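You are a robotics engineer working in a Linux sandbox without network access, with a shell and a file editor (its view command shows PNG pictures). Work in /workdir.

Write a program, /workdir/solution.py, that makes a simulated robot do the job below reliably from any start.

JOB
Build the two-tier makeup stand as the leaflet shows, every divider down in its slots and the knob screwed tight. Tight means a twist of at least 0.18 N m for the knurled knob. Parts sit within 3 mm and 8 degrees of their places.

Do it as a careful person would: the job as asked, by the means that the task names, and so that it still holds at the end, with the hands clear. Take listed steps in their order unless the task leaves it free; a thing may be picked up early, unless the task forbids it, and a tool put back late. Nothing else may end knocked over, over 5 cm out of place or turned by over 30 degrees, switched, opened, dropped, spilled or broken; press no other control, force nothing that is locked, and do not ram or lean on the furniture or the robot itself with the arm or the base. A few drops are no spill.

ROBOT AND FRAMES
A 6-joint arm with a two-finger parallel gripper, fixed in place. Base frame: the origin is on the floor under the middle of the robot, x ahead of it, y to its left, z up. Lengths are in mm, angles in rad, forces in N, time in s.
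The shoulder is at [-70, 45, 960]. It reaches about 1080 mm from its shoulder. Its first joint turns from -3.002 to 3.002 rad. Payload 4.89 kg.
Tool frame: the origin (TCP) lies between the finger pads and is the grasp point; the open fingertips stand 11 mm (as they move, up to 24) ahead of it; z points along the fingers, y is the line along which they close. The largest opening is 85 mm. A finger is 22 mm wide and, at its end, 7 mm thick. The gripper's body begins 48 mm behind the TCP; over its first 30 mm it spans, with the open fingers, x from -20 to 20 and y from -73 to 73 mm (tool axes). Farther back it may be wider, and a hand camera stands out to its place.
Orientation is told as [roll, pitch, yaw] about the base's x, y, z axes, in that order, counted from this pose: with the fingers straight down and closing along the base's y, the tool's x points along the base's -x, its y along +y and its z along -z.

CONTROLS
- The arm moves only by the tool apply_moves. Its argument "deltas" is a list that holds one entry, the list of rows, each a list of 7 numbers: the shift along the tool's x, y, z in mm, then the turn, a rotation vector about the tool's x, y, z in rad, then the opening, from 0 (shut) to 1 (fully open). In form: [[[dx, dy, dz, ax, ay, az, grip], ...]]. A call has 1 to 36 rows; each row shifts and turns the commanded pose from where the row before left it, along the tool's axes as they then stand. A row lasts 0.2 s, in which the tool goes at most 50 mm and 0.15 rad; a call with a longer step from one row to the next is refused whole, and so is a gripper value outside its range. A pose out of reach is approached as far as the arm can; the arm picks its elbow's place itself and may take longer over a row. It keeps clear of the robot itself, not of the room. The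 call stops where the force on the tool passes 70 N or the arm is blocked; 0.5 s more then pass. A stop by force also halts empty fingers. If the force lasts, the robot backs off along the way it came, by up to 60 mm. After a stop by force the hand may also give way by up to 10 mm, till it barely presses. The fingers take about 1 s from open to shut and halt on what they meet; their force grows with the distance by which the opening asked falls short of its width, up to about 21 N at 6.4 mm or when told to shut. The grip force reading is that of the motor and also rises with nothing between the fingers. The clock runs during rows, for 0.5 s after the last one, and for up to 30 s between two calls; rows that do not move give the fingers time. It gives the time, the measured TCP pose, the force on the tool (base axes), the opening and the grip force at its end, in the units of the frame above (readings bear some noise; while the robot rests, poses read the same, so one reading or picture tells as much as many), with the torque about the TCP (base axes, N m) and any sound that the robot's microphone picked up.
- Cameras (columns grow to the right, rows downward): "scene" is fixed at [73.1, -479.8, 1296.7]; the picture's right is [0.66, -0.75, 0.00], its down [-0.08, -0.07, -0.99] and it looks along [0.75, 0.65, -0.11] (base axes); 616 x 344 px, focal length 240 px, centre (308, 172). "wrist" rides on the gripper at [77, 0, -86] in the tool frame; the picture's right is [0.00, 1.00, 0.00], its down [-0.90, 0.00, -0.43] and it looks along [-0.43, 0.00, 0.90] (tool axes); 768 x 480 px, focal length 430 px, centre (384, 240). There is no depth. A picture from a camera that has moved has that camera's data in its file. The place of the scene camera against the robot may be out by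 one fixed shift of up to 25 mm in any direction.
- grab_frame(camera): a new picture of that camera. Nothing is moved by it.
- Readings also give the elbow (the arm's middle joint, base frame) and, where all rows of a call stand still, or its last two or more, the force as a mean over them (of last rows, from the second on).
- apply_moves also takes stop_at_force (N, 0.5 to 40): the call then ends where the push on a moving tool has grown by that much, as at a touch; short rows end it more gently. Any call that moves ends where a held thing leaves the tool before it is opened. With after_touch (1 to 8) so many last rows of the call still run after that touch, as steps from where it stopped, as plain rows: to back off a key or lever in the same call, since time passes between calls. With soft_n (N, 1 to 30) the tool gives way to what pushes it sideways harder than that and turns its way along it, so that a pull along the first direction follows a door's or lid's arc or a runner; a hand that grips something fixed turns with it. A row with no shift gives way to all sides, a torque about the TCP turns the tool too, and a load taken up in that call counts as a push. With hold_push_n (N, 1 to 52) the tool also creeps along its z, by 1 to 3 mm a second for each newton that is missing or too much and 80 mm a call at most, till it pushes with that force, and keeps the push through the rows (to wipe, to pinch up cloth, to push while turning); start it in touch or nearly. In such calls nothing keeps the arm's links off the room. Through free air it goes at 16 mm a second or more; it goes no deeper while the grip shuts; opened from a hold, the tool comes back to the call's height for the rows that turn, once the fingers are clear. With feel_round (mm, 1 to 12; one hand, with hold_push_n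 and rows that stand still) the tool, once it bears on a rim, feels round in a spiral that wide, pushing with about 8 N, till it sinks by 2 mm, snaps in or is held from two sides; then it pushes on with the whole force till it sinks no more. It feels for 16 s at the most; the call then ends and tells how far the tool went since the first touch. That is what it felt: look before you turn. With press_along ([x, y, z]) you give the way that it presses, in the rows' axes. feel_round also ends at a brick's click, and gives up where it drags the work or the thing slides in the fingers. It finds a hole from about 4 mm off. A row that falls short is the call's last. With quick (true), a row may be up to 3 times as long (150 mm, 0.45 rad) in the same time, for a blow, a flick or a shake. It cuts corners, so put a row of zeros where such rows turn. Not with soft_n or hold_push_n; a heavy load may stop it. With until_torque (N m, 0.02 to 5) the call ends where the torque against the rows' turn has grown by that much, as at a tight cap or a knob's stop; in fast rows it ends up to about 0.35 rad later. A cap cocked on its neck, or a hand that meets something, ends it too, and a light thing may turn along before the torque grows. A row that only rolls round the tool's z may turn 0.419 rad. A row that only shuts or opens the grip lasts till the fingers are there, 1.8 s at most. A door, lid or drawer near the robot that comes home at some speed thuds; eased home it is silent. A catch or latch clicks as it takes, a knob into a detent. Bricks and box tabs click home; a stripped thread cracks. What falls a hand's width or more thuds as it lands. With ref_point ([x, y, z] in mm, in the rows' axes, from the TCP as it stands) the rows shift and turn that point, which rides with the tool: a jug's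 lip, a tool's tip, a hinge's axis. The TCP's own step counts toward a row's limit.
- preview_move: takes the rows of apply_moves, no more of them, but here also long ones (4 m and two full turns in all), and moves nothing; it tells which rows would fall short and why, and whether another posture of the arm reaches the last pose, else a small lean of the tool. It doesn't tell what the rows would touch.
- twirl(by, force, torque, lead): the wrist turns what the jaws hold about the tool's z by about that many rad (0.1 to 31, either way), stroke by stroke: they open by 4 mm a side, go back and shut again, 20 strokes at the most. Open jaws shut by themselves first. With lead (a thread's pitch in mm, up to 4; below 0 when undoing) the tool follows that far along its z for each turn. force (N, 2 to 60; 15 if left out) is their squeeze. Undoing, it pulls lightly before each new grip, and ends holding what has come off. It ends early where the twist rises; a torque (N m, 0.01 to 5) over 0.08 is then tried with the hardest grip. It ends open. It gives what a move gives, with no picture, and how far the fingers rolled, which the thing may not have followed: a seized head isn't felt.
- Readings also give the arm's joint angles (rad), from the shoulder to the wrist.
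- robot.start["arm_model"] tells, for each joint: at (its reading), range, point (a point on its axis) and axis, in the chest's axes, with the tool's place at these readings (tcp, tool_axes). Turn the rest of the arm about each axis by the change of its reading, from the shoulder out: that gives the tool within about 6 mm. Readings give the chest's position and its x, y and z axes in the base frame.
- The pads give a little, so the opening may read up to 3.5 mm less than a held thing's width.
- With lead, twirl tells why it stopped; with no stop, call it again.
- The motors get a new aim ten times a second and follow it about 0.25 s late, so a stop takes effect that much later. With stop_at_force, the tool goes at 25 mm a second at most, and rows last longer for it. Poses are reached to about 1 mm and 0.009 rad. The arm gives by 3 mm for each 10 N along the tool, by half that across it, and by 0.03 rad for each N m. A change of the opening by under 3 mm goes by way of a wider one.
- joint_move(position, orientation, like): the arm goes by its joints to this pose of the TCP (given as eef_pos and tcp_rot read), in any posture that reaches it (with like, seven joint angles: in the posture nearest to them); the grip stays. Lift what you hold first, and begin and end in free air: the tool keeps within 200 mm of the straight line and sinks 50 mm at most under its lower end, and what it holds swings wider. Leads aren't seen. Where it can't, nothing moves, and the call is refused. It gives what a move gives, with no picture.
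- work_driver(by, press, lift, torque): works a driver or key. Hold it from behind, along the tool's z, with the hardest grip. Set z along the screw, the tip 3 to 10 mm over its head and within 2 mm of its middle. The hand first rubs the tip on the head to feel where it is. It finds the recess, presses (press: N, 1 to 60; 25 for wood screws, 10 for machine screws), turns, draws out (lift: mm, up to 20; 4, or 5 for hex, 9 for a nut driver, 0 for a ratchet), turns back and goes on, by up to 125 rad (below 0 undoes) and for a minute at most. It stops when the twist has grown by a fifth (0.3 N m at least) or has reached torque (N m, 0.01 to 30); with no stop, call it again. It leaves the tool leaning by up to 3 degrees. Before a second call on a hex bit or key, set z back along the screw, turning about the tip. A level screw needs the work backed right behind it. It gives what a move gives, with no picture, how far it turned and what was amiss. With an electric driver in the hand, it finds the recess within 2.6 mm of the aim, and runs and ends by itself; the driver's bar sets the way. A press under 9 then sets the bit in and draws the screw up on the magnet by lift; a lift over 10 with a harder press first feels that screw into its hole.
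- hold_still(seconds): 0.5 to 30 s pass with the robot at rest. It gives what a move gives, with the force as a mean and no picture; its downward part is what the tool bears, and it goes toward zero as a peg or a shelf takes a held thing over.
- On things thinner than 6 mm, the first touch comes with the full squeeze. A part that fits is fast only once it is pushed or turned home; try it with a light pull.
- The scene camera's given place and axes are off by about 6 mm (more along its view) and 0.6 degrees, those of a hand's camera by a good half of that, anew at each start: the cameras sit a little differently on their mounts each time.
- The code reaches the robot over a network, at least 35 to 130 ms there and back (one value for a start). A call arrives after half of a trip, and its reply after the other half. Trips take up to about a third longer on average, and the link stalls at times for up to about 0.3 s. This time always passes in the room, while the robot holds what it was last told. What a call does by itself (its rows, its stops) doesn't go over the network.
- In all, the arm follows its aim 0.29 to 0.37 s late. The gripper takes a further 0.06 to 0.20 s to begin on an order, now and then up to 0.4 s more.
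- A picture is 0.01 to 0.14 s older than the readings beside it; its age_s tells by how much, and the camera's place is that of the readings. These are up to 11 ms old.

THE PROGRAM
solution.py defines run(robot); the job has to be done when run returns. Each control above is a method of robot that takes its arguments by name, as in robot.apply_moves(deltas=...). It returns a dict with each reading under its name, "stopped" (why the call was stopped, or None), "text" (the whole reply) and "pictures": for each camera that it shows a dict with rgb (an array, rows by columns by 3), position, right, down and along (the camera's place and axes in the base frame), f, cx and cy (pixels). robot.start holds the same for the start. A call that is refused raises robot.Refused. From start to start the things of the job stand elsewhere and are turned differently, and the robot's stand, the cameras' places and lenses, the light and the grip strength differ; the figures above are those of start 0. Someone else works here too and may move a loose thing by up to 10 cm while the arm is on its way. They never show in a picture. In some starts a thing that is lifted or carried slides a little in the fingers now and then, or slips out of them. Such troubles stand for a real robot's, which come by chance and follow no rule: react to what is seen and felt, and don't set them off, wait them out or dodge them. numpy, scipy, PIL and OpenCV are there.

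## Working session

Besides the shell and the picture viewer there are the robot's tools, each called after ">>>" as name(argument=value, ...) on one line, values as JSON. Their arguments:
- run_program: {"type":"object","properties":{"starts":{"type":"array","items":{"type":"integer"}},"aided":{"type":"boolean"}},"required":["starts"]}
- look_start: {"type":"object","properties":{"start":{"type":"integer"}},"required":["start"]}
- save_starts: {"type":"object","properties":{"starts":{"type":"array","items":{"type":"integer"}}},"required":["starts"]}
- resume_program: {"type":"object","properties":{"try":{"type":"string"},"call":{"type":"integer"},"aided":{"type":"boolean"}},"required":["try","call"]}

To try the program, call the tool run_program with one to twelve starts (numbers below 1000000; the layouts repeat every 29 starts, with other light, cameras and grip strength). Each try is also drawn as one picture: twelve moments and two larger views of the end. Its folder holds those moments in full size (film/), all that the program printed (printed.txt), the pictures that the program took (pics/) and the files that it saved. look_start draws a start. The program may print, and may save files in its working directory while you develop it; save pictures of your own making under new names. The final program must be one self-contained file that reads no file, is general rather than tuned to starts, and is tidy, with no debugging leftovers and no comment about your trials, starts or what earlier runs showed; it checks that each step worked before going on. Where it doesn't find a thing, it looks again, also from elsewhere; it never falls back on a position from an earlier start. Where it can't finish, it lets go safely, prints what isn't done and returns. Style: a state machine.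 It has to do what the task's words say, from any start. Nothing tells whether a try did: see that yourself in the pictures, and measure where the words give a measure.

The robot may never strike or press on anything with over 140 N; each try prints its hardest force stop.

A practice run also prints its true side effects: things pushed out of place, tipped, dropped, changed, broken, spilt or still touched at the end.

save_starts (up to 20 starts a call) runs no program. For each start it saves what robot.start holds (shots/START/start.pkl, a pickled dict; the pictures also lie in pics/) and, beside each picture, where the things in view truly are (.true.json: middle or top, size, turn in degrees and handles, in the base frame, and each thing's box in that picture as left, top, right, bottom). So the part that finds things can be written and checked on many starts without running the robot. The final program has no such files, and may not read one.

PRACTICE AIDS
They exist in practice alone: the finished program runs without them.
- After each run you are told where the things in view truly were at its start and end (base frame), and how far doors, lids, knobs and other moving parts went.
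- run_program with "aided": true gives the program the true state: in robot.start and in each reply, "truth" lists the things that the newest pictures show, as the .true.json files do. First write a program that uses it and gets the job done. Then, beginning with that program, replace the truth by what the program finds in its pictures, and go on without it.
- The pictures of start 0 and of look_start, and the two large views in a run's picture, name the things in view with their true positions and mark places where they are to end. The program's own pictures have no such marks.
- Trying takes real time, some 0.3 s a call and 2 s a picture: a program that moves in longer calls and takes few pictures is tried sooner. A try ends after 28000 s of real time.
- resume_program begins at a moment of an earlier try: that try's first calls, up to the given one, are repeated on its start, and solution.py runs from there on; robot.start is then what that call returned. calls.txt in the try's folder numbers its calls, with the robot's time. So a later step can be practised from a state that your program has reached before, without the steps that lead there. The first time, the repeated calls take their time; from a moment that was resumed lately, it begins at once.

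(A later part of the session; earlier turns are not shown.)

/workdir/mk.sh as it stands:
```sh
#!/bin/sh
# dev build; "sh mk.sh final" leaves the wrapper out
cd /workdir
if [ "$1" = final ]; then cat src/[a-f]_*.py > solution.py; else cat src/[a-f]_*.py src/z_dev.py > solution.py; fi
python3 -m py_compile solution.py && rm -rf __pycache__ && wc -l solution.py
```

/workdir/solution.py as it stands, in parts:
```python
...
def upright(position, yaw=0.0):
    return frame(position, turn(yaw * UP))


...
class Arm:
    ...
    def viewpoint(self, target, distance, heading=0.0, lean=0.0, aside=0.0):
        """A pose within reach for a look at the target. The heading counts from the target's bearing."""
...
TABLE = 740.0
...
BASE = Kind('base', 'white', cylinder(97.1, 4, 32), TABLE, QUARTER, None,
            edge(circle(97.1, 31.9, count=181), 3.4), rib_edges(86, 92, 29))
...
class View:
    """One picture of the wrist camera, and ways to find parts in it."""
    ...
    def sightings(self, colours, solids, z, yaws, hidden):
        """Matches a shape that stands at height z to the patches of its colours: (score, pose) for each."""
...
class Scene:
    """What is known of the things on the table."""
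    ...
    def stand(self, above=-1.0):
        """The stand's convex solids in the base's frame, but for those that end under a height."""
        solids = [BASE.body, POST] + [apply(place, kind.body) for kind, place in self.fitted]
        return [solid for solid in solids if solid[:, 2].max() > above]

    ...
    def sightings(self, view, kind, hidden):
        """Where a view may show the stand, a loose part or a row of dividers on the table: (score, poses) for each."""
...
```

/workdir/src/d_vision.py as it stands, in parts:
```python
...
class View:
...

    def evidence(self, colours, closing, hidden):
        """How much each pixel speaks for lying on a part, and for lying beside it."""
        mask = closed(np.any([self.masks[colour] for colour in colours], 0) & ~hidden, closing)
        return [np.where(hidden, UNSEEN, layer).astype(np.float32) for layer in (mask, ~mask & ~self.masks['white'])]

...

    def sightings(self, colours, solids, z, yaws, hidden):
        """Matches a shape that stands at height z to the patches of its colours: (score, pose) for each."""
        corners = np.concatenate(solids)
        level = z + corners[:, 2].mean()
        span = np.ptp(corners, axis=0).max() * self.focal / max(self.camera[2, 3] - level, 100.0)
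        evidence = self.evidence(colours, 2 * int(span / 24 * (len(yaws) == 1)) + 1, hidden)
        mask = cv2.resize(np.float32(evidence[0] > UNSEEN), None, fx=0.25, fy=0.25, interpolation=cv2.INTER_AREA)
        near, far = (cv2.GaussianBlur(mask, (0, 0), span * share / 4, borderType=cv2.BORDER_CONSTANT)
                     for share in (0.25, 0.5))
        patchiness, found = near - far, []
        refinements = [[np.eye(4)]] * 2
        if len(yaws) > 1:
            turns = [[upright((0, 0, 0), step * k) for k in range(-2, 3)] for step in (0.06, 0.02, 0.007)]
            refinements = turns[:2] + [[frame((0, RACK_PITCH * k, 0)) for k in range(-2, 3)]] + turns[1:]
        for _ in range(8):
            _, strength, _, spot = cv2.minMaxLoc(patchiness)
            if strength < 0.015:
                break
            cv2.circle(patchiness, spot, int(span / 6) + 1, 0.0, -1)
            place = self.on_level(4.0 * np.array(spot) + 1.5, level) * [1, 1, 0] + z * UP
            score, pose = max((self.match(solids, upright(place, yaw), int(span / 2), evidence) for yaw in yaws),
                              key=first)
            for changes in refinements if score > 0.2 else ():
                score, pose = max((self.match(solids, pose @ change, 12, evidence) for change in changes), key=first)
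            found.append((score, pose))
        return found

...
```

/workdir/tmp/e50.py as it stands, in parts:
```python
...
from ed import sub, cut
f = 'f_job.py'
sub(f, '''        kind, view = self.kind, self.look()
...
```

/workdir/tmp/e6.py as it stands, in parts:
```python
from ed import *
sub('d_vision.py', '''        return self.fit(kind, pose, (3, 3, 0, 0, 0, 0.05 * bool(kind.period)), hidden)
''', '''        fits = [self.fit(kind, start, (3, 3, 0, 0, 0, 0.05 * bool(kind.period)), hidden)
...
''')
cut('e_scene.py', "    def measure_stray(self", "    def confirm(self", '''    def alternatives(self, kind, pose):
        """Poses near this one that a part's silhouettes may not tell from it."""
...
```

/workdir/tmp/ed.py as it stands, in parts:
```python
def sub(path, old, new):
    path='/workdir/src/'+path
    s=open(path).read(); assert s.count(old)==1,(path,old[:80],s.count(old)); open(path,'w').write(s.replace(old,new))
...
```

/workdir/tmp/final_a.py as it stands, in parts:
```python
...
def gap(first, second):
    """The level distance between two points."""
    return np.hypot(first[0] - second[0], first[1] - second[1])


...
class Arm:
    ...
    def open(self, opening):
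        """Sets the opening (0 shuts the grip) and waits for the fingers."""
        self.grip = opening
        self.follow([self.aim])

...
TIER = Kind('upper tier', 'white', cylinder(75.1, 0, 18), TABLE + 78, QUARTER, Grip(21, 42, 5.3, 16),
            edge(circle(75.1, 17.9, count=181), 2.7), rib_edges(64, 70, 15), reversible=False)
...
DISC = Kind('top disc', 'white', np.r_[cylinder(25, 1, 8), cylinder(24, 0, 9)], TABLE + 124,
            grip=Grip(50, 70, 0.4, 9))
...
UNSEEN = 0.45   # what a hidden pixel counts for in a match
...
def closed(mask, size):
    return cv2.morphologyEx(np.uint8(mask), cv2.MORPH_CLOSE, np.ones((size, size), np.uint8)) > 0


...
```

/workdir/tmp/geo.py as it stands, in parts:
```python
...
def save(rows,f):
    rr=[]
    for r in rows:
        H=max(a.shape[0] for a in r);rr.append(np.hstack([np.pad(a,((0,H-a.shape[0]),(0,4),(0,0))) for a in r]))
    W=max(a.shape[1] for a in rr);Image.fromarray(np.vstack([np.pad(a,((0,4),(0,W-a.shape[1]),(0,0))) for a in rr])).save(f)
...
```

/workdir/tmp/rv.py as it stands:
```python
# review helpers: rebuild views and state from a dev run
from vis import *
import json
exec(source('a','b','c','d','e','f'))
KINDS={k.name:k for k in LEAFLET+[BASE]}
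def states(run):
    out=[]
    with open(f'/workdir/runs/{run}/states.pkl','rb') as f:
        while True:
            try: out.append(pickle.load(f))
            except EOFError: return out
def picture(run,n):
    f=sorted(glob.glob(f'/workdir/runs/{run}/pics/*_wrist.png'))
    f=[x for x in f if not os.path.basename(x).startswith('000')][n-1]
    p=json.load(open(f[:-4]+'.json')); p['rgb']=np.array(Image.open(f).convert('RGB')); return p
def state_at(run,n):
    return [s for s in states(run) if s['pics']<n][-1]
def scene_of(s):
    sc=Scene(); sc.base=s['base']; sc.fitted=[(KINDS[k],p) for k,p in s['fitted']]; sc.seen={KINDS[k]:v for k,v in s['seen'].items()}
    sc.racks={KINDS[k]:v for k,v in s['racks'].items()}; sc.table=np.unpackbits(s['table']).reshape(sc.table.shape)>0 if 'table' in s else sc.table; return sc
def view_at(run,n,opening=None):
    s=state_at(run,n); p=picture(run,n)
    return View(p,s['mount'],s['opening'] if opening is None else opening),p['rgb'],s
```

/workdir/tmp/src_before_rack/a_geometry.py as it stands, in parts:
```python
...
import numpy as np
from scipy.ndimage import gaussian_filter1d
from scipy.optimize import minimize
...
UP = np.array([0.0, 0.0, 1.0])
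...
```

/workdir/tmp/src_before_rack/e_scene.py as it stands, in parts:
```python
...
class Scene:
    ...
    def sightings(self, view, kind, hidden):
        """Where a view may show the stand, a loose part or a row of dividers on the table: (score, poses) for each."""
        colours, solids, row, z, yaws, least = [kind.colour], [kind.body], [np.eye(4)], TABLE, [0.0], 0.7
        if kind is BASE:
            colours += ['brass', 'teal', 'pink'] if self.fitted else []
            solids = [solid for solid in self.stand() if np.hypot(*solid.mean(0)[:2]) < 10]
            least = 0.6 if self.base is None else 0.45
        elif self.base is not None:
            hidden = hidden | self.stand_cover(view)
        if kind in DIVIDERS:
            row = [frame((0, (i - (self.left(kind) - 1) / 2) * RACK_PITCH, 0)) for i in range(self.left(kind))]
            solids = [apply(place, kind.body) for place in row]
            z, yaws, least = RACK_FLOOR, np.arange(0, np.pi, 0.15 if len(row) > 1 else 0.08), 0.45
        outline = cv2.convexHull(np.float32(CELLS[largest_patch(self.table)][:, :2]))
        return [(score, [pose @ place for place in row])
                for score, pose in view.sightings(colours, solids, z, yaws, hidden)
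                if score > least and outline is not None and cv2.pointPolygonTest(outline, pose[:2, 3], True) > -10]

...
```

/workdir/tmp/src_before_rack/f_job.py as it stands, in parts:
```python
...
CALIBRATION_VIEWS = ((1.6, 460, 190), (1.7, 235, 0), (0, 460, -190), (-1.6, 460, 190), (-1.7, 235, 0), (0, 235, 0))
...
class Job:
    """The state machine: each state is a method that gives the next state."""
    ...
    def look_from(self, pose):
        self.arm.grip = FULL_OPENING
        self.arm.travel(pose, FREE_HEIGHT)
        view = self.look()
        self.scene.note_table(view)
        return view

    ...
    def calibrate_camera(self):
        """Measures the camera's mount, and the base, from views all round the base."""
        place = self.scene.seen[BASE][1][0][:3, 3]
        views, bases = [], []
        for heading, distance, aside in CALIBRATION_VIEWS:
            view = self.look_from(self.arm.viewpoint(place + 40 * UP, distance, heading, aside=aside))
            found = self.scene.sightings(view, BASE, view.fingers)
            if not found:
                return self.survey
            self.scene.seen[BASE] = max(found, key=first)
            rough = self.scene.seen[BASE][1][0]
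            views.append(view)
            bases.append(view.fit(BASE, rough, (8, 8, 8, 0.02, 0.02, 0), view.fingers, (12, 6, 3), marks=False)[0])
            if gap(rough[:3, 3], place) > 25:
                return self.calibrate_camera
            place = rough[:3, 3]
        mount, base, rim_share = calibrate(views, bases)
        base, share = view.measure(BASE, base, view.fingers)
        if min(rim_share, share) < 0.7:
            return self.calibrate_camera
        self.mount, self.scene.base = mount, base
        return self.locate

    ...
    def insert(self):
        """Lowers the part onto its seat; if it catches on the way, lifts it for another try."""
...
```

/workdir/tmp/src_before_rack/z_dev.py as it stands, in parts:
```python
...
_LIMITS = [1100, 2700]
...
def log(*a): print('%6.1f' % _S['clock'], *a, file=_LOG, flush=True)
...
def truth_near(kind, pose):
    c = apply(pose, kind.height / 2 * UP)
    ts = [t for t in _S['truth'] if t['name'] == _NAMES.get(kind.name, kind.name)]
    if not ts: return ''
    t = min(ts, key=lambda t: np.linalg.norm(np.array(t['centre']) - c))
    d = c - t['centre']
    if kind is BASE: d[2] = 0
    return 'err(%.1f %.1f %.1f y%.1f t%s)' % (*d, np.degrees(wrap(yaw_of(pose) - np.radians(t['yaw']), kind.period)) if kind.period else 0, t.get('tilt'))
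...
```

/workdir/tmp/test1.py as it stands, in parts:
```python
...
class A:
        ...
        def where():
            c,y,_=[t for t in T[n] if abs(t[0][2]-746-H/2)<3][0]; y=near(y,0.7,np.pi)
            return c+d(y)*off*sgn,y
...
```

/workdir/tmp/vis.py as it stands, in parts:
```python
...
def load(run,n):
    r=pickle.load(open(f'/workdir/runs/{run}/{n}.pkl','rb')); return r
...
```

View /workdir/tmp/m2.png

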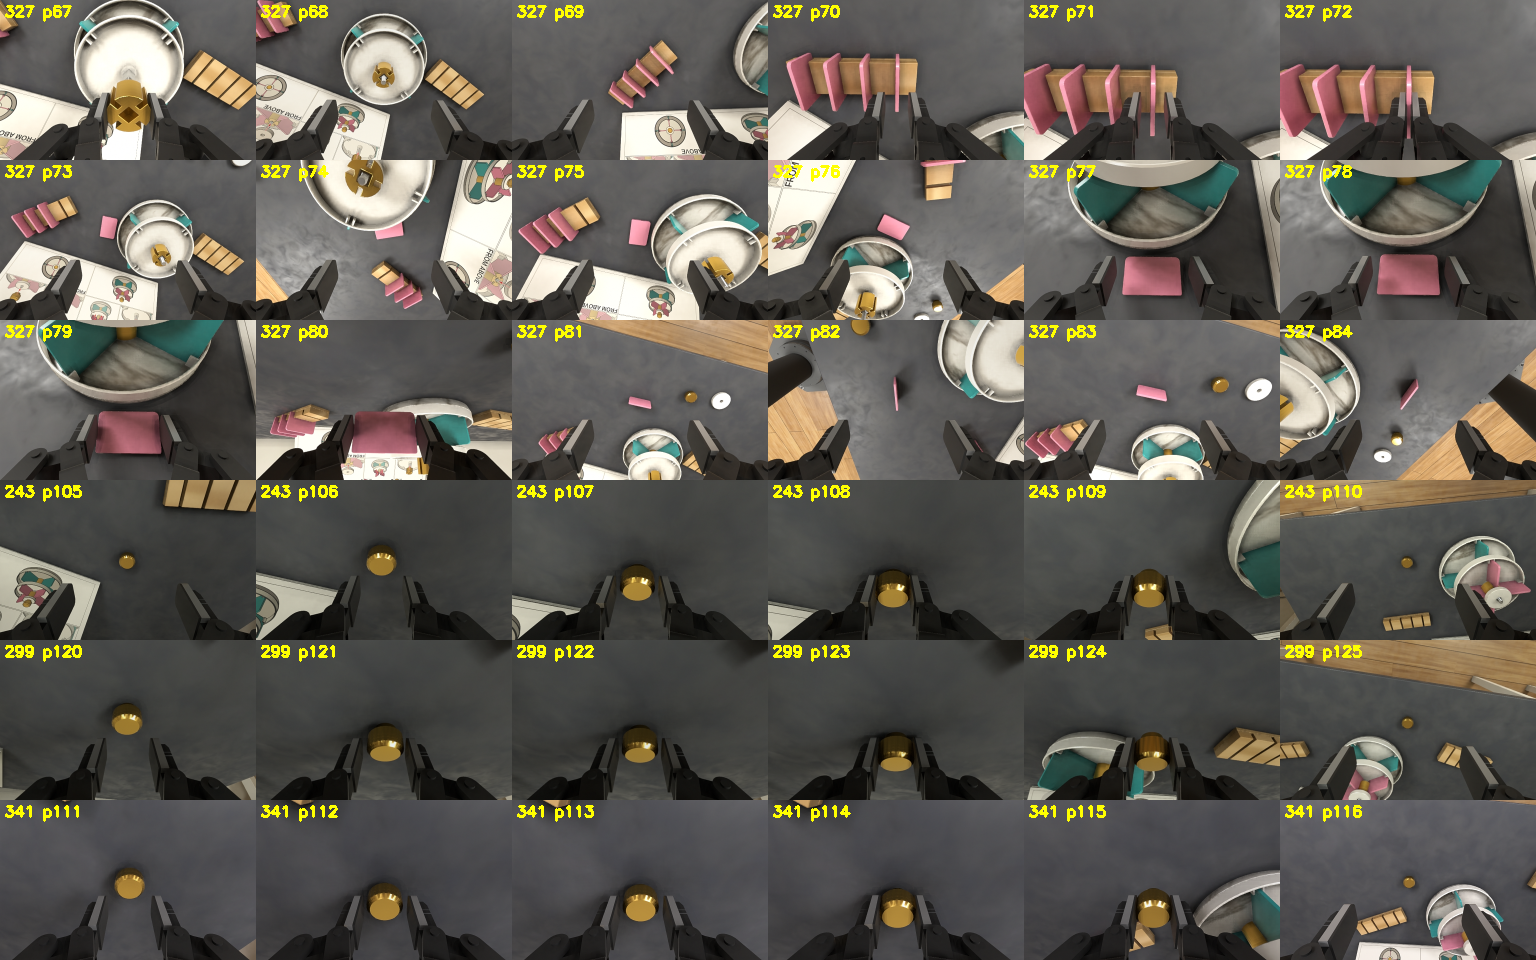

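```bash
cd /workdir && cat > tmp/t44.py <<'EOF'
import sys, glob, json, os, numpy as np, cv2
from PIL import Image
s, a, b = map(int, sys.argv[1:4])
fs = sorted(glob.glob(f'/workdir/runs/028_start{s}/pics/*_wrist.png'))[1:]
t = []
for n in range(a, b):
    im = cv2.resize(np.array(Image.open(fs[n - 1]).convert('RGB')), (192, 120), interpolation=cv2.INTER_AREA)
    cv2.putText(im, f'p{n}', (4, 14), 0, 0.45, (255, 255, 0), 1); t.append(im)
t += [np.zeros_like(t[0])] * (-len(t) % 8)
Image.fromarray(np.vstack([np.hstack(t[i:i + 8]) for i in range(0, len(t), 8)])).save(sys.argv[4])
EOF
python3 tmp/t44.py 215 13 69 tmp/m.png; python3 tmp/t44.py 299 13 69 tmp/m2.png
```

```text
(no output)
```

View /workdir/tmp/m.png

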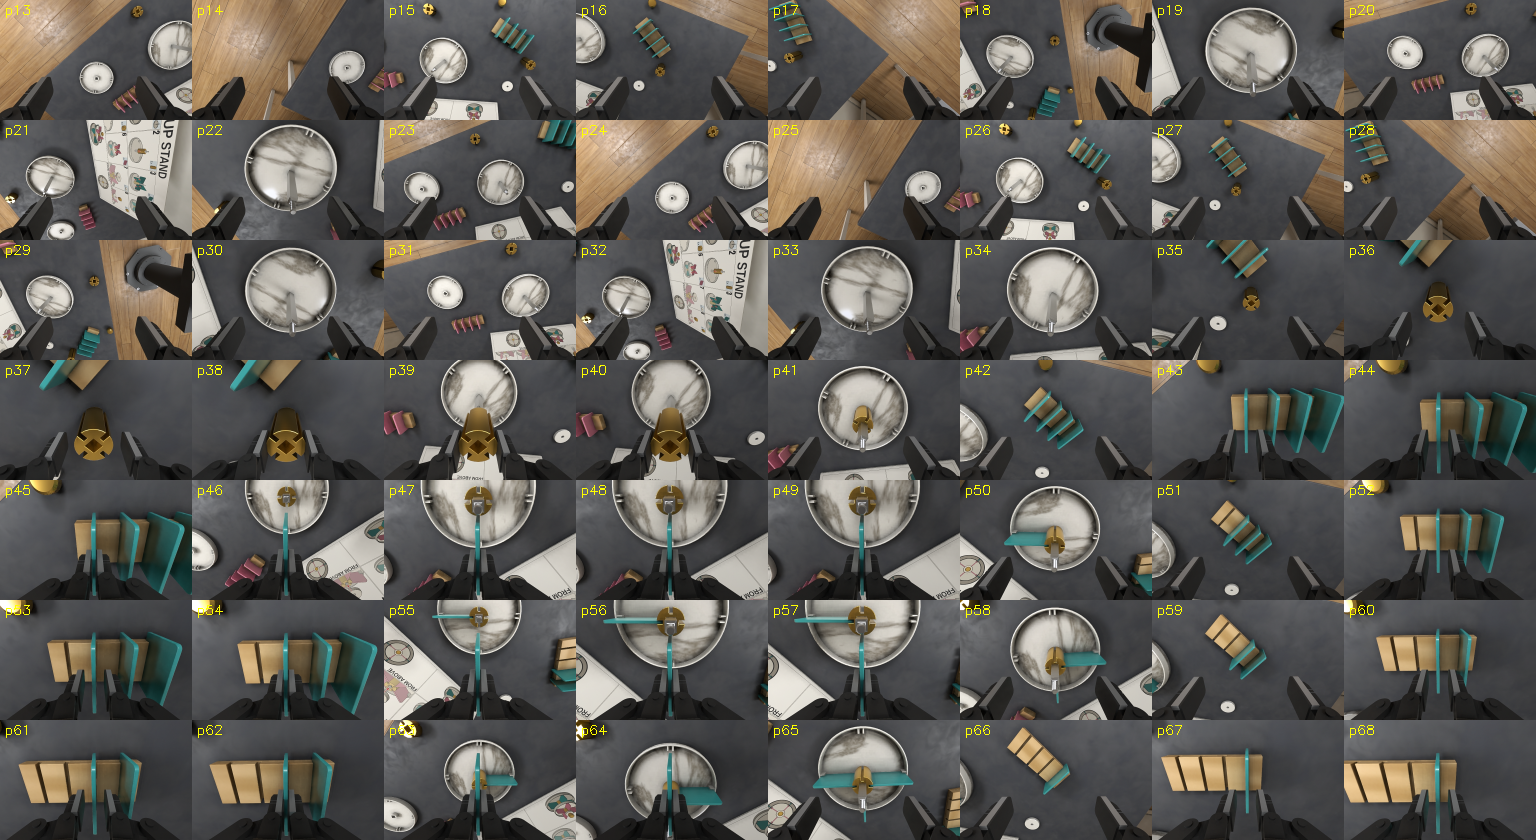

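View /workdir/tmp/m2.png

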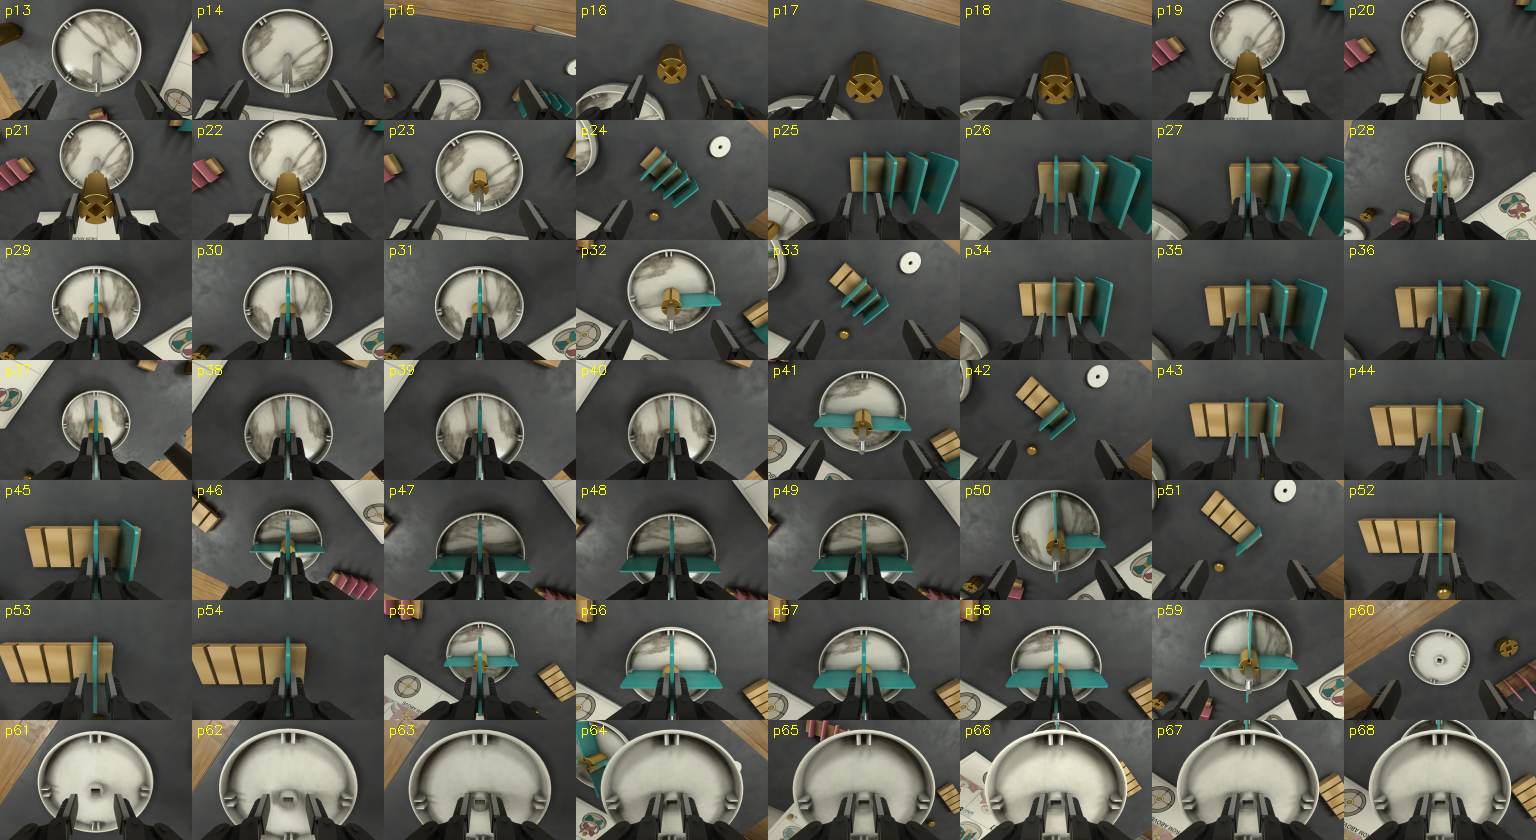

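```bash
cd /workdir && cat > tmp/t45.py <<'EOF'
import sys, glob, json, os, numpy as np, cv2
from PIL import Image
exec(open('/workdir/solution.py').read())
np.set_printoptions(precision=2, suppress=True, linewidth=200)
fs = sorted(glob.glob('/workdir/runs/028_start215/pics/*_wrist.png'))[1:]
t = []
for n in (7, 8, 9, 10, 11, 18, 19, 20, 21, 22, 29, 30, 31, 32, 33, 34):
    p = json.load(open(fs[n - 1][:-4] + '.json')); p['rgb'] = np.array(Image.open(fs[n - 1]).convert('RGB')); v = View(p, np.eye(4), 85.3)
    sc = Scene(); solids = [s for s in sc.stand() if np.hypot(*s.mean(0)[:2]) < 10]
    r = v.sightings(['white'], solids, TABLE, [0.0], v.fingers)
    fit = v.fit(BASE, upright((728, -149, 740)), (8, 8, 8, 0.02, 0.02, 0), v.fingers, (12, 6, 3), marks=False)
    print(n, [(round(s, 2), q[:2, 3]) for s, q in sorted(r, key=first, reverse=True)[:2]], 'edge share %.2f' % fit[1])
    if n in (11, 22, 33):
        o = p['rgb'].copy(); o[v.masks['white']] = (255, 0, 0); t.append(np.hstack([p['rgb'], o]))
Image.fromarray(cv2.resize(np.vstack(t), None, fx=0.6, fy=0.6, interpolation=cv2.INTER_AREA)).save('tmp/m.png')
EOF
python3 tmp/t45.py
```

```text
7 [(0.95, array([ 734.21, -151.03])), (0.21, array([1007.05,  -60.01]))] edge share 0.97
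8 [(0.82, array([ 728.53, -153.8 ])), (0.1, array([ 989.78, -140.14]))] edge share 0.51
9 [(0.95, array([ 725.05, -144.16])), (0.53, array([ 606.1 , -474.39]))] edge share 0.96
10 [(0.88, array([ 719.45, -147.43])), (0.34, array([1006.1 , -311.02]))] edge share 0.95
11 [(0.57, array([ 719.86, -158.55])), (0.47, array([ 745.03, -160.88]))] edge share 0.57
18 [(0.95, array([ 734.48, -150.82])), (0.21, array([1009.12,  -56.14]))] edge share 0.97
19 [(0.77, array([ 728.82, -153.97])), (0.09, array([ 991.28, -142.66]))] edge share 0.55
20 [(0.96, array([ 725.34, -144.51])), (0.53, array([ 605.76, -478.16]))] edge share 0.97
21 [(0.87, array([ 719.  , -147.48])), (0.33, array([1004.67, -317.57]))] edge share 0.97
22 [(0.58, array([ 719.52, -158.46])), (0.48, array([ 745.35, -160.53]))] edge share 0.54
29 [(0.94, array([ 734.54, -150.4 ])), (0.21, array([ 349.17, -157.62]))] edge share 0.95
30 [(0.83, array([ 728.69, -153.92])), (0.09, array([ 998.66, -134.15]))] edge share 0.53
31 [(0.94, array([ 724.92, -144.61])), (0.53, array([ 605.91, -474.29]))] edge share 0.97
32 [(0.88, array([ 718.97, -146.94])), (0.34, array([ 999.95, -281.67]))] edge share 0.96
33 [(0.76, array([ 727.23, -143.58])), (0.47, array([ 745.48, -160.8 ]))] edge share 0.55
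34 [(0.94, array([ 722.62, -150.53])), (0.45, array([ 749.75, -153.17]))] edge share 0.50
```

View /workdir/tmp/m.png

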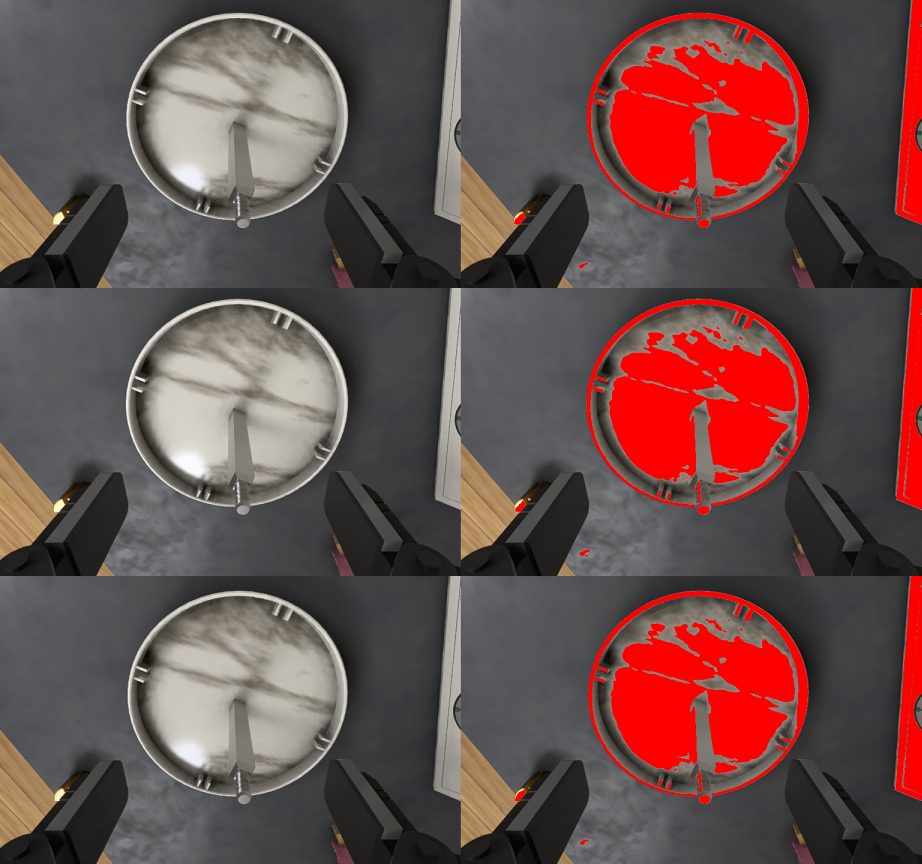

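```bash
cd /workdir/tmp && nproc && cat > t46.py <<'EOF'
# white parts in survey and calibration views: outline scores with and without filling holes
from rv import *
from scipy.ndimage import binary_fill_holes
from multiprocessing import Pool
cv2.setNumThreads(1)
old = View.evidence
def new(self, colours, closing, hidden):
    mask = closed(np.any([self.masks[colour] for colour in colours], 0) & ~hidden, closing)
    if 'white' in colours: mask = binary_fill_holes(mask)
    return [np.where(hidden, UNSEEN, layer).astype(np.float32) for layer in (mask, ~mask & ~self.masks['white'])]
def one(run):
    out = []
    try:
        s = next(s for s in states(run) if s['state'] == 'locate')
    except Exception: return out
    if s['pics'] > 14: return out
    sc = Scene()
    for n in range(1, s['pics'] + 1):
        v = View(picture(run, n), np.eye(4), 85.3); cal = n > s['pics'] - 6
        for kind in [BASE] if cal else [BASE, TIER, DISC]:
            true = s['base'] if kind is BASE else s['seen'].get(kind.name, (0, [None]))[1][0]
            if true is None: continue
            solids = [x for x in sc.stand() if np.hypot(*x.mean(0)[:2]) < 10] if kind is BASE else [kind.body]
            row = [run, n, kind.name, cal]
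            for f in (old, new):
                View.evidence = f
                r = [(sco, gap(p[:3, 3], true[:3, 3])) for sco, p in v.sightings(['white'], solids, TABLE, [0.0], v.fingers)]
                row += [*max([x for x in r if x[1] < 25], default=(0, 0)), max([x[0] for x in r if x[1] >= 25], default=0)]
            out.append(row)
    return out
runs = [os.path.basename(d) for d in sorted(glob.glob('/workdir/runs/02[2-7]*')) + sorted(glob.glob('/workdir/runs/01[5-9]*')) if os.path.exists(d + '/states.pkl')]
runs = list({r.split('start')[1]: r for r in runs}.values())
with Pool(os.cpu_count()) as p: R = sum(p.map(one, runs), [])
pickle.dump(R, open('t46.pkl', 'wb'))
print(len(runs), len(R))
for name, cal in ((BASE.name, True), (BASE.name, False), (TIER.name, False), (DISC.name, False)):
    a = np.array([r[4:] for r in R if r[2] == name and r[3] == cal], float)
    seen = (a[:, 0] > 0.5) | (a[:, 3] > 0.5)
    for lab, k in (('old', 0), ('new', 3)):
        print(name, cal, lab, len(a), 'true', np.percentile(a[seen, k], [0, 1, 5, 50]).round(2), 'err', np.percentile(a[seen & (a[:, k] > 0.6), k + 1], [50, 99, 100]).round(1), 'false', np.percentile(a[:, k + 2], [50, 95, 99, 100]).round(2))
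EOF
time python3 t46.py
```

```text
2
67 1122
base True old 336 true [0.77 0.8  0.84 0.92] err [ 3.9 10.  12.2] false [0.25 0.58 0.65 0.69]
base True new 336 true [0.73 0.81 0.87 0.93] err [ 3.8 10.  11.4] false [0.28 0.58 0.65 0.69]
base False old 262 true [0.51 0.51 0.54 0.83] err [ 4.1 10.6 13.3] false [0.53 0.61 0.67 0.72]
base False new 262 true [0.51 0.51 0.54 0.85] err [ 4.1 10.6 13.3] false [0.53 0.61 0.67 0.72]
upper tier False old 262 true [0.51 0.55 0.66 0.95] err [ 1.9 10.4 13.8] false [0.5  0.68 0.72 0.75]
upper tier False new 262 true [0.51 0.55 0.67 0.96] err [ 1.9 10.4 13.8] false [0.51 0.68 0.73 0.75]
top disc False old 262 true [0.53 0.54 0.64 0.93] err [ 1.6  9.1 13.8] false [0.42 0.52 0.57 0.66]
top disc False new 262 true [0.53 0.55 0.65 0.95] err [ 1.6  9.1 13.8] false [0.41 0.57 0.67 0.72]
real	3m37.049s
user	5m29.064s
sys	0m3.799s
```

```bash
cd /workdir && python3 - <<'EOF'
import sys; sys.path.insert(0,'tmp')
from ed import sub
sub('a_geometry.py', 'from scipy.ndimage import gaussian_filter1d', 'from scipy.ndimage import binary_fill_holes, gaussian_filter1d')
sub('d_vision.py', '''    def evidence(self, colours, closing, hidden):
        """How much each pixel speaks for lying on a part, and for lying beside it."""
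        mask = closed(np.any([self.masks[colour] for colour in colours], 0) & ~hidden, closing)
''', '''    def evidence(self, colours, closing, hidden, hollow):
        """How much each pixel speaks for lying on a part, and for lying beside it. A hollow one is dark inside."""
        mask = closed(np.any([self.masks[colour] for colour in colours], 0) & ~hidden, closing)
        mask = binary_fill_holes(mask) if hollow else mask
''')
sub('d_vision.py', 'def sightings(self, colours, solids, z, yaws, hidden):', 'def sightings(self, colours, solids, z, yaws, hidden, hollow):')
sub('d_vision.py', '(len(yaws) == 1)) + 1, hidden)', '(len(yaws) == 1)) + 1, hidden, hollow)')
sub('e_scene.py', 'view.sightings(colours, solids, z, yaws, hidden)', 'view.sightings(colours, solids, z, yaws, hidden, hollow=kind is BASE)')
sub('f_job.py', '''        views, bases = [], []
        for heading, distance, aside in CALIBRATION_VIEWS:
            view = self.look_from(self.arm.viewpoint(place + 40 * UP, distance, heading, aside=aside))
''', '''        views, bases = [], []
        change = self.visits[self.calibrate_camera] // 3 % 3    # to other views, if these keep failing
        for heading, distance, aside in np.add(CALIBRATION_VIEWS, change * np.array([-0.3, 25, 0])):
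            view = self.look_from(self.arm.viewpoint(place + 40 * UP, distance, heading, aside=aside))
''')
EOF
sh mk.sh final; awk 'length>120' solution.py | wc -l; sed -i "s/TABLE, \[0.0\], v.fingers)/TABLE, [0.0], v.fingers, True)/" tmp/t45.py; python3 tmp/t45.py | cut -c1-110
cat > src/zz_cal.py <<'EOF'

# ---- calibration test (practice only): all three sets of views in turn, then the first part
_cc, _loc = Job.calibrate_camera, Job.locate
_K = dict(n=0)
def calibrate_camera(self):
    self.visits[self.calibrate_camera] = (1, 3, 6)[_K['n']]
    r = _cc(self)
    log('TEST set', _K['n'], '->', r.__name__, truth_near(BASE, self.scene.base) if self.scene.base is not None else '')
    if r.__name__ == 'locate' and _K['n'] < 2:
        _K['n'] += 1; self.mount = np.eye(4); self.scene.base = None
        return self.calibrate_camera
    return r
def locate(self):
    return None if len(self.scene.fitted) == 2 else _loc(self)
Job.calibrate_camera, Job.locate = calibrate_camera, locate
_LIMITS[:] = 400, 900
EOF
cat src/[a-f]_*.py src/z_dev.py src/zz_cal.py > solution.py && python3 -m py_compile solution.py && rm -rf __pycache__
```

```text
1731 solution.py
0
7 [(0.95, array([ 734.21, -151.03])), (0.21, array([1007.05,  -60.01]))] edge share 0.97
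8 [(0.85, array([ 728.53, -153.8 ])), (0.1, array([ 989.78, -140.14]))] edge share 0.51
9 [(0.95, array([ 725.05, -144.16])), (0.53, array([ 606.1 , -474.39]))] edge share 0.96
10 [(0.92, array([ 719.45, -147.43])), (0.27, array([1219.77, -112.16]))] edge share 0.95
11 [(0.98, array([ 726.67, -144.35])), (0.02, array([ 972.02, -246.27]))] edge share 0.57
18 [(0.95, array([ 734.48, -150.82])), (0.21, array([1009.12,  -56.14]))] edge share 0.97
19 [(0.81, array([ 728.82, -153.97])), (0.09, array([ 991.28, -142.66]))] edge share 0.55
20 [(0.96, array([ 725.34, -144.51])), (0.53, array([ 605.76, -478.16]))] edge share 0.97
21 [(0.92, array([ 719.  , -147.48])), (0.27, array([1218.57, -117.56]))] edge share 0.97
22 [(0.98, array([ 727.14, -143.96])), (0.41, array([ 742.46, -162.15]))] edge share 0.54
29 [(0.94, array([ 734.54, -150.4 ])), (0.21, array([ 349.17, -157.62]))] edge share 0.95
30 [(0.78, array([ 728.64, -154.53])), (0.09, array([ 998.66, -134.15]))] edge share 0.53
31 [(0.96, array([ 724.92, -144.61])), (0.53, array([ 605.91, -474.29]))] edge share 0.97
32 [(0.92, array([ 718.97, -146.94])), (0.27, array([1219.26, -114.9 ]))] edge share 0.96
33 [(0.98, array([ 727.03, -144.16])), (0.02, array([ 972.21, -245.77]))] edge share 0.55
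34 [(0.97, array([ 722.62, -150.53])), (0.4, array([ 749.22, -152.44]))] edge share 0.50
```

>>> run_program(starts=[215,100,101,102,125], aided=true)

```text
start 215: the program ran to its end; ended at 201 s after 109 calls; force stops 0; side effects: none; picture: runs/029_start215/film.png
truly, at the start (base frame, mm): stand base middle [728.0, -149.0, 811.0], turned 47.0 degrees; tall hub middle [734.0, 198.0, 771.0], turned -125.0 degrees; short hub middle [527.0, -187.0, 755.0], turned 167.0 degrees; upper tier middle [637.0, -480.0, 749.0], turned 132.0 degrees; tall divider middle [654.0, 174.0, 776.0], turned -34.0 degrees; tall divider middle [634.0, 144.0, 776.0], turned -34.0 degrees; tall divider middle [614.0, 114.0, 776.0], turned -34.0 degrees; tall divider middle [594.0, 84.0, 776.0], turned -34.0 degrees; short divider middle [808.0, -374.0, 766.0], turned 1.0 degrees; short divider middle [809.0, -410.0, 766.0], turned 1.0 degrees; short divider middle [809.0, -446.0, 766.0], turned 1.0 degrees; short divider middle [810.0, -482.0, 766.0], turned 1.0 degrees; top disc middle [854.0, 129.0, 744.0], turned 112.0 degrees; knurled knob middle [501.0, 85.0, 752.0], turned -74.0 degrees
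truly, at the end (base frame, mm): stand base middle [728.0, -149.0, 811.0], turned 47.0 degrees; tall hub middle [727.0, -150.0, 787.0], turned -134.0 degrees; short hub middle [527.0, -187.0, 755.0], turned 167.0 degrees; upper tier middle [637.0, -480.0, 749.0], turned 132.0 degrees; tall divider middle [654.0, 174.0, 776.0], turned -34.0 degrees; tall divider middle [634.0, 144.0, 776.0], turned -34.0 degrees; tall divider middle [614.0, 114.0, 776.0], turned -34.0 degrees; tall divider middle [766.0, -186.0, 786.0], turned -43.0 degrees; short divider middle [808.0, -374.0, 766.0], turned 1.0 degrees; short divider middle [809.0, -410.0, 766.0], turned 1.0 degrees; short divider middle [809.0, -446.0, 766.0], turned 1.0 degrees; top disc middle [854.0, 129.0, 744.0], turned 112.0 degrees; knurled knob middle [501.0, 85.0, 752.0], turned -74.0 degrees; leaflet middle [1021.0, -132.0, 873.0], turned -95.0 degrees; divider holder middle [809.0, -428.0, 749.0], turned -89.0 degrees; divider holder middle [624.0, 129.0, 749.0], turned -124.0 degrees

start 100: the program ran to its end; ended at 195 s after 106 calls; force stops 0; side effects: none; picture: runs/029_start100/film.png
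truly, at the start (base frame, mm): stand base middle [504.0, 551.0, 811.0], turned 124.0 degrees; tall hub middle [370.0, 388.0, 771.0], turned 47.0 degrees; short hub middle [334.0, 479.0, 755.0], turned -39.0 degrees; upper tier middle [661.0, 246.0, 749.0], turned -18.0 degrees; tall divider middle [210.0, 647.0, 776.0], turned 71.0 degrees; tall divider middle [244.0, 635.0, 776.0], turned 71.0 degrees; tall divider middle [278.0, 623.0, 776.0], turned 71.0 degrees; tall divider middle [312.0, 611.0, 776.0], turned 71.0 degrees; short divider middle [703.0, 425.0, 766.0], turned 43.0 degrees; short divider middle [728.0, 399.0, 766.0], turned 43.0 degrees; short divider middle [752.0, 373.0, 766.0], turned 43.0 degrees; short divider middle [777.0, 347.0, 766.0], turned 43.0 degrees; top disc middle [385.0, 719.0, 744.0], turned -8.0 degrees; knurled knob middle [165.0, 726.0, 752.0], turned 8.0 degrees; divider holder middle [261.0, 629.0, 749.0], turned -19.0 degrees; divider holder middle [740.0, 386.0, 749.0], turned -47.0 degrees
truly, at the end (base frame, mm): stand base middle [504.0, 551.0, 811.0], turned 124.0 degrees; tall hub middle [505.0, 551.0, 787.0], turned 124.0 degrees; short hub middle [334.0, 479.0, 755.0], turned -39.0 degrees; upper tier middle [661.0, 246.0, 749.0], turned -18.0 degrees; tall divider middle [210.0, 647.0, 776.0], turned 71.0 degrees; tall divider middle [244.0, 635.0, 776.0], turned 71.0 degrees; tall divider middle [278.0, 623.0, 776.0], turned 71.0 degrees; tall divider middle [548.0, 581.0, 786.0], turned 34.0 degrees; top disc middle [385.0, 719.0, 744.0], turned -8.0 degrees; knurled knob middle [165.0, 726.0, 752.0], turned 8.0 degrees; leaflet middle [660.0, 760.0, 873.0], turned -37.0 degrees; divider holder middle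 [740.0, 386.0, 749.0], turned -47.0 degrees; divider holder middle [261.0, 629.0, 749.0], turned -19.0 degrees

start 101: the program ran to its end; ended at 219 s after 118 calls; force stops 0; side effects: none; picture: runs/029_start101/film.png
truly, at the start (base frame, mm): stand base middle [507.0, 667.0, 811.0], turned -61.0 degrees; tall hub middle [139.0, 900.0, 771.0], turned 132.0 degrees; short hub middle [273.0, 676.0, 755.0], turned -175.0 degrees; upper tier middle [581.0, 421.0, 749.0], turned -37.0 degrees; tall divider middle [338.0, 928.0, 776.0], turned 11.0 degrees; tall divider middle [345.0, 892.0, 776.0], turned 11.0 degrees; tall divider middle [352.0, 857.0, 776.0], turned 11.0 degrees; tall divider middle [359.0, 822.0, 776.0], turned 11.0 degrees; short divider middle [695.0, 588.0, 766.0], turned 80.0 degrees; short divider middle [731.0, 582.0, 766.0], turned 80.0 degrees; short divider middle [766.0, 576.0, 766.0], turned 80.0 degrees; short divider middle [802.0, 569.0, 766.0], turned 80.0 degrees; top disc middle [147.0, 750.0, 744.0], turned 49.0 degrees; knurled knob middle [26.0, 801.0, 752.0], turned 140.0 degrees
truly, at the end (base frame, mm): stand base middle [507.0, 667.0, 811.0], turned -61.0 degrees; tall hub middle [507.0, 667.0, 787.0], turned 119.0 degrees; short hub middle [273.0, 676.0, 755.0], turned -175.0 degrees; upper tier middle [581.0, 421.0, 749.0], turned -37.0 degrees; tall divider middle [338.0, 928.0, 776.0], turned 11.0 degrees; tall divider middle [345.0, 892.0, 776.0], turned 11.0 degrees; tall divider middle [352.0, 857.0, 776.0], turned 11.0 degrees; tall divider middle [552.0, 693.0, 786.0], turned 29.0 degrees; short divider middle [695.0, 588.0, 766.0], turned 80.0 degrees; short divider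 middle [731.0, 582.0, 766.0], turned 80.0 degrees; short divider middle [766.0, 576.0, 766.0], turned 80.0 degrees; short divider middle [802.0, 569.0, 766.0], turned 80.0 degrees; top disc middle [147.0, 750.0, 744.0], turned 49.0 degrees; knurled knob middle [26.0, 801.0, 752.0], turned 140.0 degrees; divider holder middle [748.0, 579.0, 749.0], turned -10.0 degrees; leaflet middle [592.0, 939.0, 873.0], turned -45.0 degrees

start 102: the program ran to its end; ended at 187 s after 101 calls; force stops 0; side effects: none; picture: runs/029_start102/film.png
truly, at the start (base frame, mm): stand base middle [539.0, 605.0, 811.0], turned -50.0 degrees; tall hub middle [363.0, 558.0, 771.0], turned -31.0 degrees; short hub middle [531.0, 366.0, 755.0], turned 154.0 degrees; upper tier middle [672.0, 315.0, 749.0], turned -63.0 degrees; tall divider middle [265.0, 838.0, 776.0], turned 73.0 degrees; tall divider middle [299.0, 827.0, 776.0], turned 73.0 degrees; tall divider middle [334.0, 817.0, 776.0], turned 73.0 degrees; tall divider middle [368.0, 807.0, 776.0], turned 73.0 degrees; short divider middle [781.0, 561.0, 766.0], turned 36.0 degrees; short divider middle [802.0, 532.0, 766.0], turned 36.0 degrees; short divider middle [823.0, 503.0, 766.0], turned 36.0 degrees; short divider middle [845.0, 474.0, 766.0], turned 36.0 degrees; knurled knob middle [457.0, 865.0, 752.0], turned 149.0 degrees; divider holder middle [316.0, 822.0, 749.0], turned -17.0 degrees
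truly, at the end (base frame, mm): stand base middle [539.0, 605.0, 811.0], turned -50.0 degrees; tall hub middle [539.0, 605.0, 787.0], turned 39.0 degrees; short hub middle [531.0, 366.0, 755.0], turned 154.0 degrees; upper tier middle [672.0, 315.0, 749.0], turned -63.0 degrees; tall divider middle [579.0, 638.0, 786.0], turned 39.0 degrees; tall divider middle [368.0, 807.0, 776.0], turned 73.0 degrees; short divider middle [781.0, 561.0, 766.0], turned 36.0 degrees; short divider middle [802.0, 532.0, 766.0], turned 36.0 degrees; short divider middle [823.0, 503.0, 766.0], turned 36.0 degrees; short divider middle [845.0, 474.0, 766.0], turned 36.0 degrees; knurled knob middle [457.0, 865.0, 752.0], turned 149.0 degrees; divider holder middle [813.0, 517.0, 749.0], turned -54.0 degrees; leaflet middle [739.0, 859.0, 873.0], turned -53.0 degrees; divider holder middle [316.0, 822.0, 749.0], turned -17.0 degrees

start 125: the program ran to its end; ended at 212 s after 115 calls; force stops 0; side effects: none; picture: runs/029_start125/film.png
truly, at the start (base frame, mm): stand base middle [648.0, 616.0, 811.0], turned 78.0 degrees; tall hub middle [470.0, 540.0, 771.0], turned -76.0 degrees; short hub middle [747.0, 337.0, 755.0], turned -49.0 degrees; upper tier middle [821.0, 197.0, 749.0], turned 88.0 degrees; tall divider middle [381.0, 822.0, 776.0], turned 31.0 degrees; tall divider middle [399.0, 791.0, 776.0], turned 31.0 degrees; tall divider middle [418.0, 760.0, 776.0], turned 31.0 degrees; tall divider middle [437.0, 729.0, 776.0], turned 31.0 degrees; short divider middle [790.0, 449.0, 766.0], turned 59.0 degrees; short divider middle [821.0, 431.0, 766.0], turned 59.0 degrees; short divider middle [852.0, 413.0, 766.0], turned 59.0 degrees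; short divider middle [883.0, 394.0, 766.0], turned 59.0 degrees; top disc middle [270.0, 732.0, 744.0], turned -74.0 degrees; knurled knob middle [492.0, 899.0, 752.0], turned 134.0 degrees
truly, at the end (base frame, mm): stand base middle [648.0, 616.0, 811.0], turned 78.0 degrees; tall hub middle [648.0, 616.0, 787.0], turned -103.0 degrees; upper tier middle [821.0, 197.0, 749.0], turned 88.0 degrees; tall divider middle [381.0, 822.0, 776.0], turned 31.0 degrees; tall divider middle [399.0, 791.0, 776.0], turned 31.0 degrees; tall divider middle [418.0, 760.0, 776.0], turned 31.0 degrees; tall divider middle [596.0, 627.0, 786.0], turned -11.0 degrees; short divider middle [790.0, 449.0, 766.0], turned 59.0 degrees; top disc middle [270.0, 732.0, 744.0], turned -74.0 degrees; knurled knob middle [492.0, 899.0, 752.0], turned 134.0 degrees; divider holder middle [836.0, 422.0, 749.0], turned -31.0 degrees; leaflet middle [888.0, 781.0, 873.0], turned -55.0 degrees; divider holder middle [409.0, 776.0, 749.0], turned -59.0 degrees
```

```bash
cd /workdir && sh mk.sh final && cp solution.py tmp/final_b.py && for d in runs/029_*; do echo == $d; grep -E "TEST|mount|WITHDRAW|CRASH|GAVE|SURVEY" $d/log.txt | cut -c1-130; done; diff tmp/final_a.py solution.py
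```

```text
1731 solution.py
== runs/029_start100
   0.0 #0 p0 SURVEY tall hub w85.2  F [-0.1  0.1  0.6]
  41.9    mount [-1.04 -4.27 -2.58] [ 0.66  1.15 -1.11] share 0.97
  41.9 TEST set 0 -> locate err(0.5 0.3 0.0 y-0.3 t0)
  66.6    mount [-1.22 -4.41 -2.51] [ 0.15  1.19 -2.  ] share 0.97
  66.6 TEST set 1 -> locate err(0.5 -0.1 0.0 y-0.1 t0)
  89.4    mount [-1.28 -4.61 -2.55] [ 0.26  1.25 -3.05] share 1.00
  89.4 TEST set 2 -> locate err(0.5 -0.0 0.0 y-0.1 t0)
== runs/029_start101
   0.0 #0 p0 SURVEY tall hub w85.2  F [ 0.1 -0.7 -0.1]
  59.9    mount [ 0.62  3.32 -0.28] [ 5.32 -1.67 -0.86] share 0.96
  59.9 TEST set 0 -> locate err(0.0 0.7 0.0 y0.1 t0)
  85.5    mount [ 0.32  3.25 -0.32] [ 5.21 -1.08 -2.52] share 0.99
  85.5 TEST set 1 -> locate err(0.1 0.5 0.0 y0.3 t0)
 109.0    mount [ 0.31  3.14 -0.23] [ 4.78 -0.52 -1.13] share 0.99
 109.0 TEST set 2 -> locate err(-0.2 0.6 0.0 y0.3 t0)
== runs/029_start102
   0.0 #0 p0 SURVEY tall hub w85.3  F [0.9 0.1 0. ]
  40.6    mount [-1.99  2.11 -4.22] [-1.35 -2.56 -7.26] share 0.95
  40.6 TEST set 0 -> locate err(-0.3 -0.2 0.0 y-0.4 t0)
  65.8    mount [-2.01  2.32 -4.27] [-0.7  -2.36 -6.64] share 0.96
  65.8 TEST set 1 -> locate err(-0.4 -0.2 0.0 y-0.3 t0)
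  88.8    mount [-2.29  2.29 -3.99] [-1.24 -1.65 -6.33] share 0.98
  88.8 TEST set 2 -> locate err(-0.2 -0.2 0.0 y-0.3 t0)
== runs/029_start125
   0.0 #0 p0 SURVEY tall hub w85.2  F [-0.1  0.2  0.3]
  59.1    mount [-0.72 -0.86 -0.44] [0.69 1.93 0.07] share 0.97
  59.1 TEST set 0 -> locate err(0.0 0.6 0.0 y0.7 t0)
  84.9    mount [-0.87 -0.86 -0.27] [ 0.65  2.17 -0.73] share 0.98
  84.9 TEST set 1 -> locate err(-0.1 0.6 0.0 y0.7 t0)
 108.6    mount [-0.51 -0.73 -0.21] [ 1.06  1.49 -2.16] share 0.99
 108.6 TEST set 2 -> locate err(-0.1 0.3 0.0 y0.3 t0)
== runs/029_start215
   0.0 #0 p0 SURVEY tall hub w85.2  F [-0.5  0.2  0.2]
  52.4    mount [ 2.39  3.96 11.08] [ 4.33 -1.58  6.36] share 0.96
  52.4 TEST set 0 -> locate err(-0.6 -0.0 0.0 y-0.1 t0)
  77.1    mount [ 2.08  3.62 11.13] [ 3.45 -1.22  6.76] share 0.98
  77.1 TEST set 1 -> locate err(-0.7 -0.1 0.0 y0.1 t0)
 100.0    mount [ 2.01  3.45 11.15] [ 3.08 -1.04  6.43] share 0.99
 100.0 TEST set 2 -> locate err(-0.9 0.1 0.0 y0.2 t0)
14c14
< from scipy.ndimage import gaussian_filter1d
---
> from scipy.ndimage import binary_fill_holes, gaussian_filter1d
551,552c551,552
<     def evidence(self, colours, closing, hidden):
<         """How much each pixel speaks for lying on a part, and for lying beside it."""
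---
>     def evidence(self, colours, closing, hidden, hollow):
>         """How much each pixel speaks for lying on a part, and for lying beside it. A hollow one is dark inside."""
553a554
>         mask = binary_fill_holes(mask) if hollow else mask
576c577
<     def sightings(self, colours, solids, z, yaws, hidden):
---
>     def sightings(self, colours, solids, z, yaws, hidden, hollow):
581c582
<         evidence = self.evidence(colours, 2 * int(span / 24 * (len(yaws) == 1)) + 1, hidden)
---
>         evidence = self.evidence(colours, 2 * int(span / 24 * (len(yaws) == 1)) + 1, hidden, hollow)
892c893
<                 for score, pose in view.sightings(colours, solids, z, yaws, hidden)
---
>                 for score, pose in view.sightings(colours, solids, z, yaws, hidden, hollow=kind is BASE)
1343c1344,1345
<         for heading, distance, aside in CALIBRATION_VIEWS:
---
>         change = self.visits[self.calibrate_camera] // 3 % 3    # to other views, if these keep failing
>         for heading, distance, aside in np.add(CALIBRATION_VIEWS, change * np.array([-0.3, 25, 0])):
```

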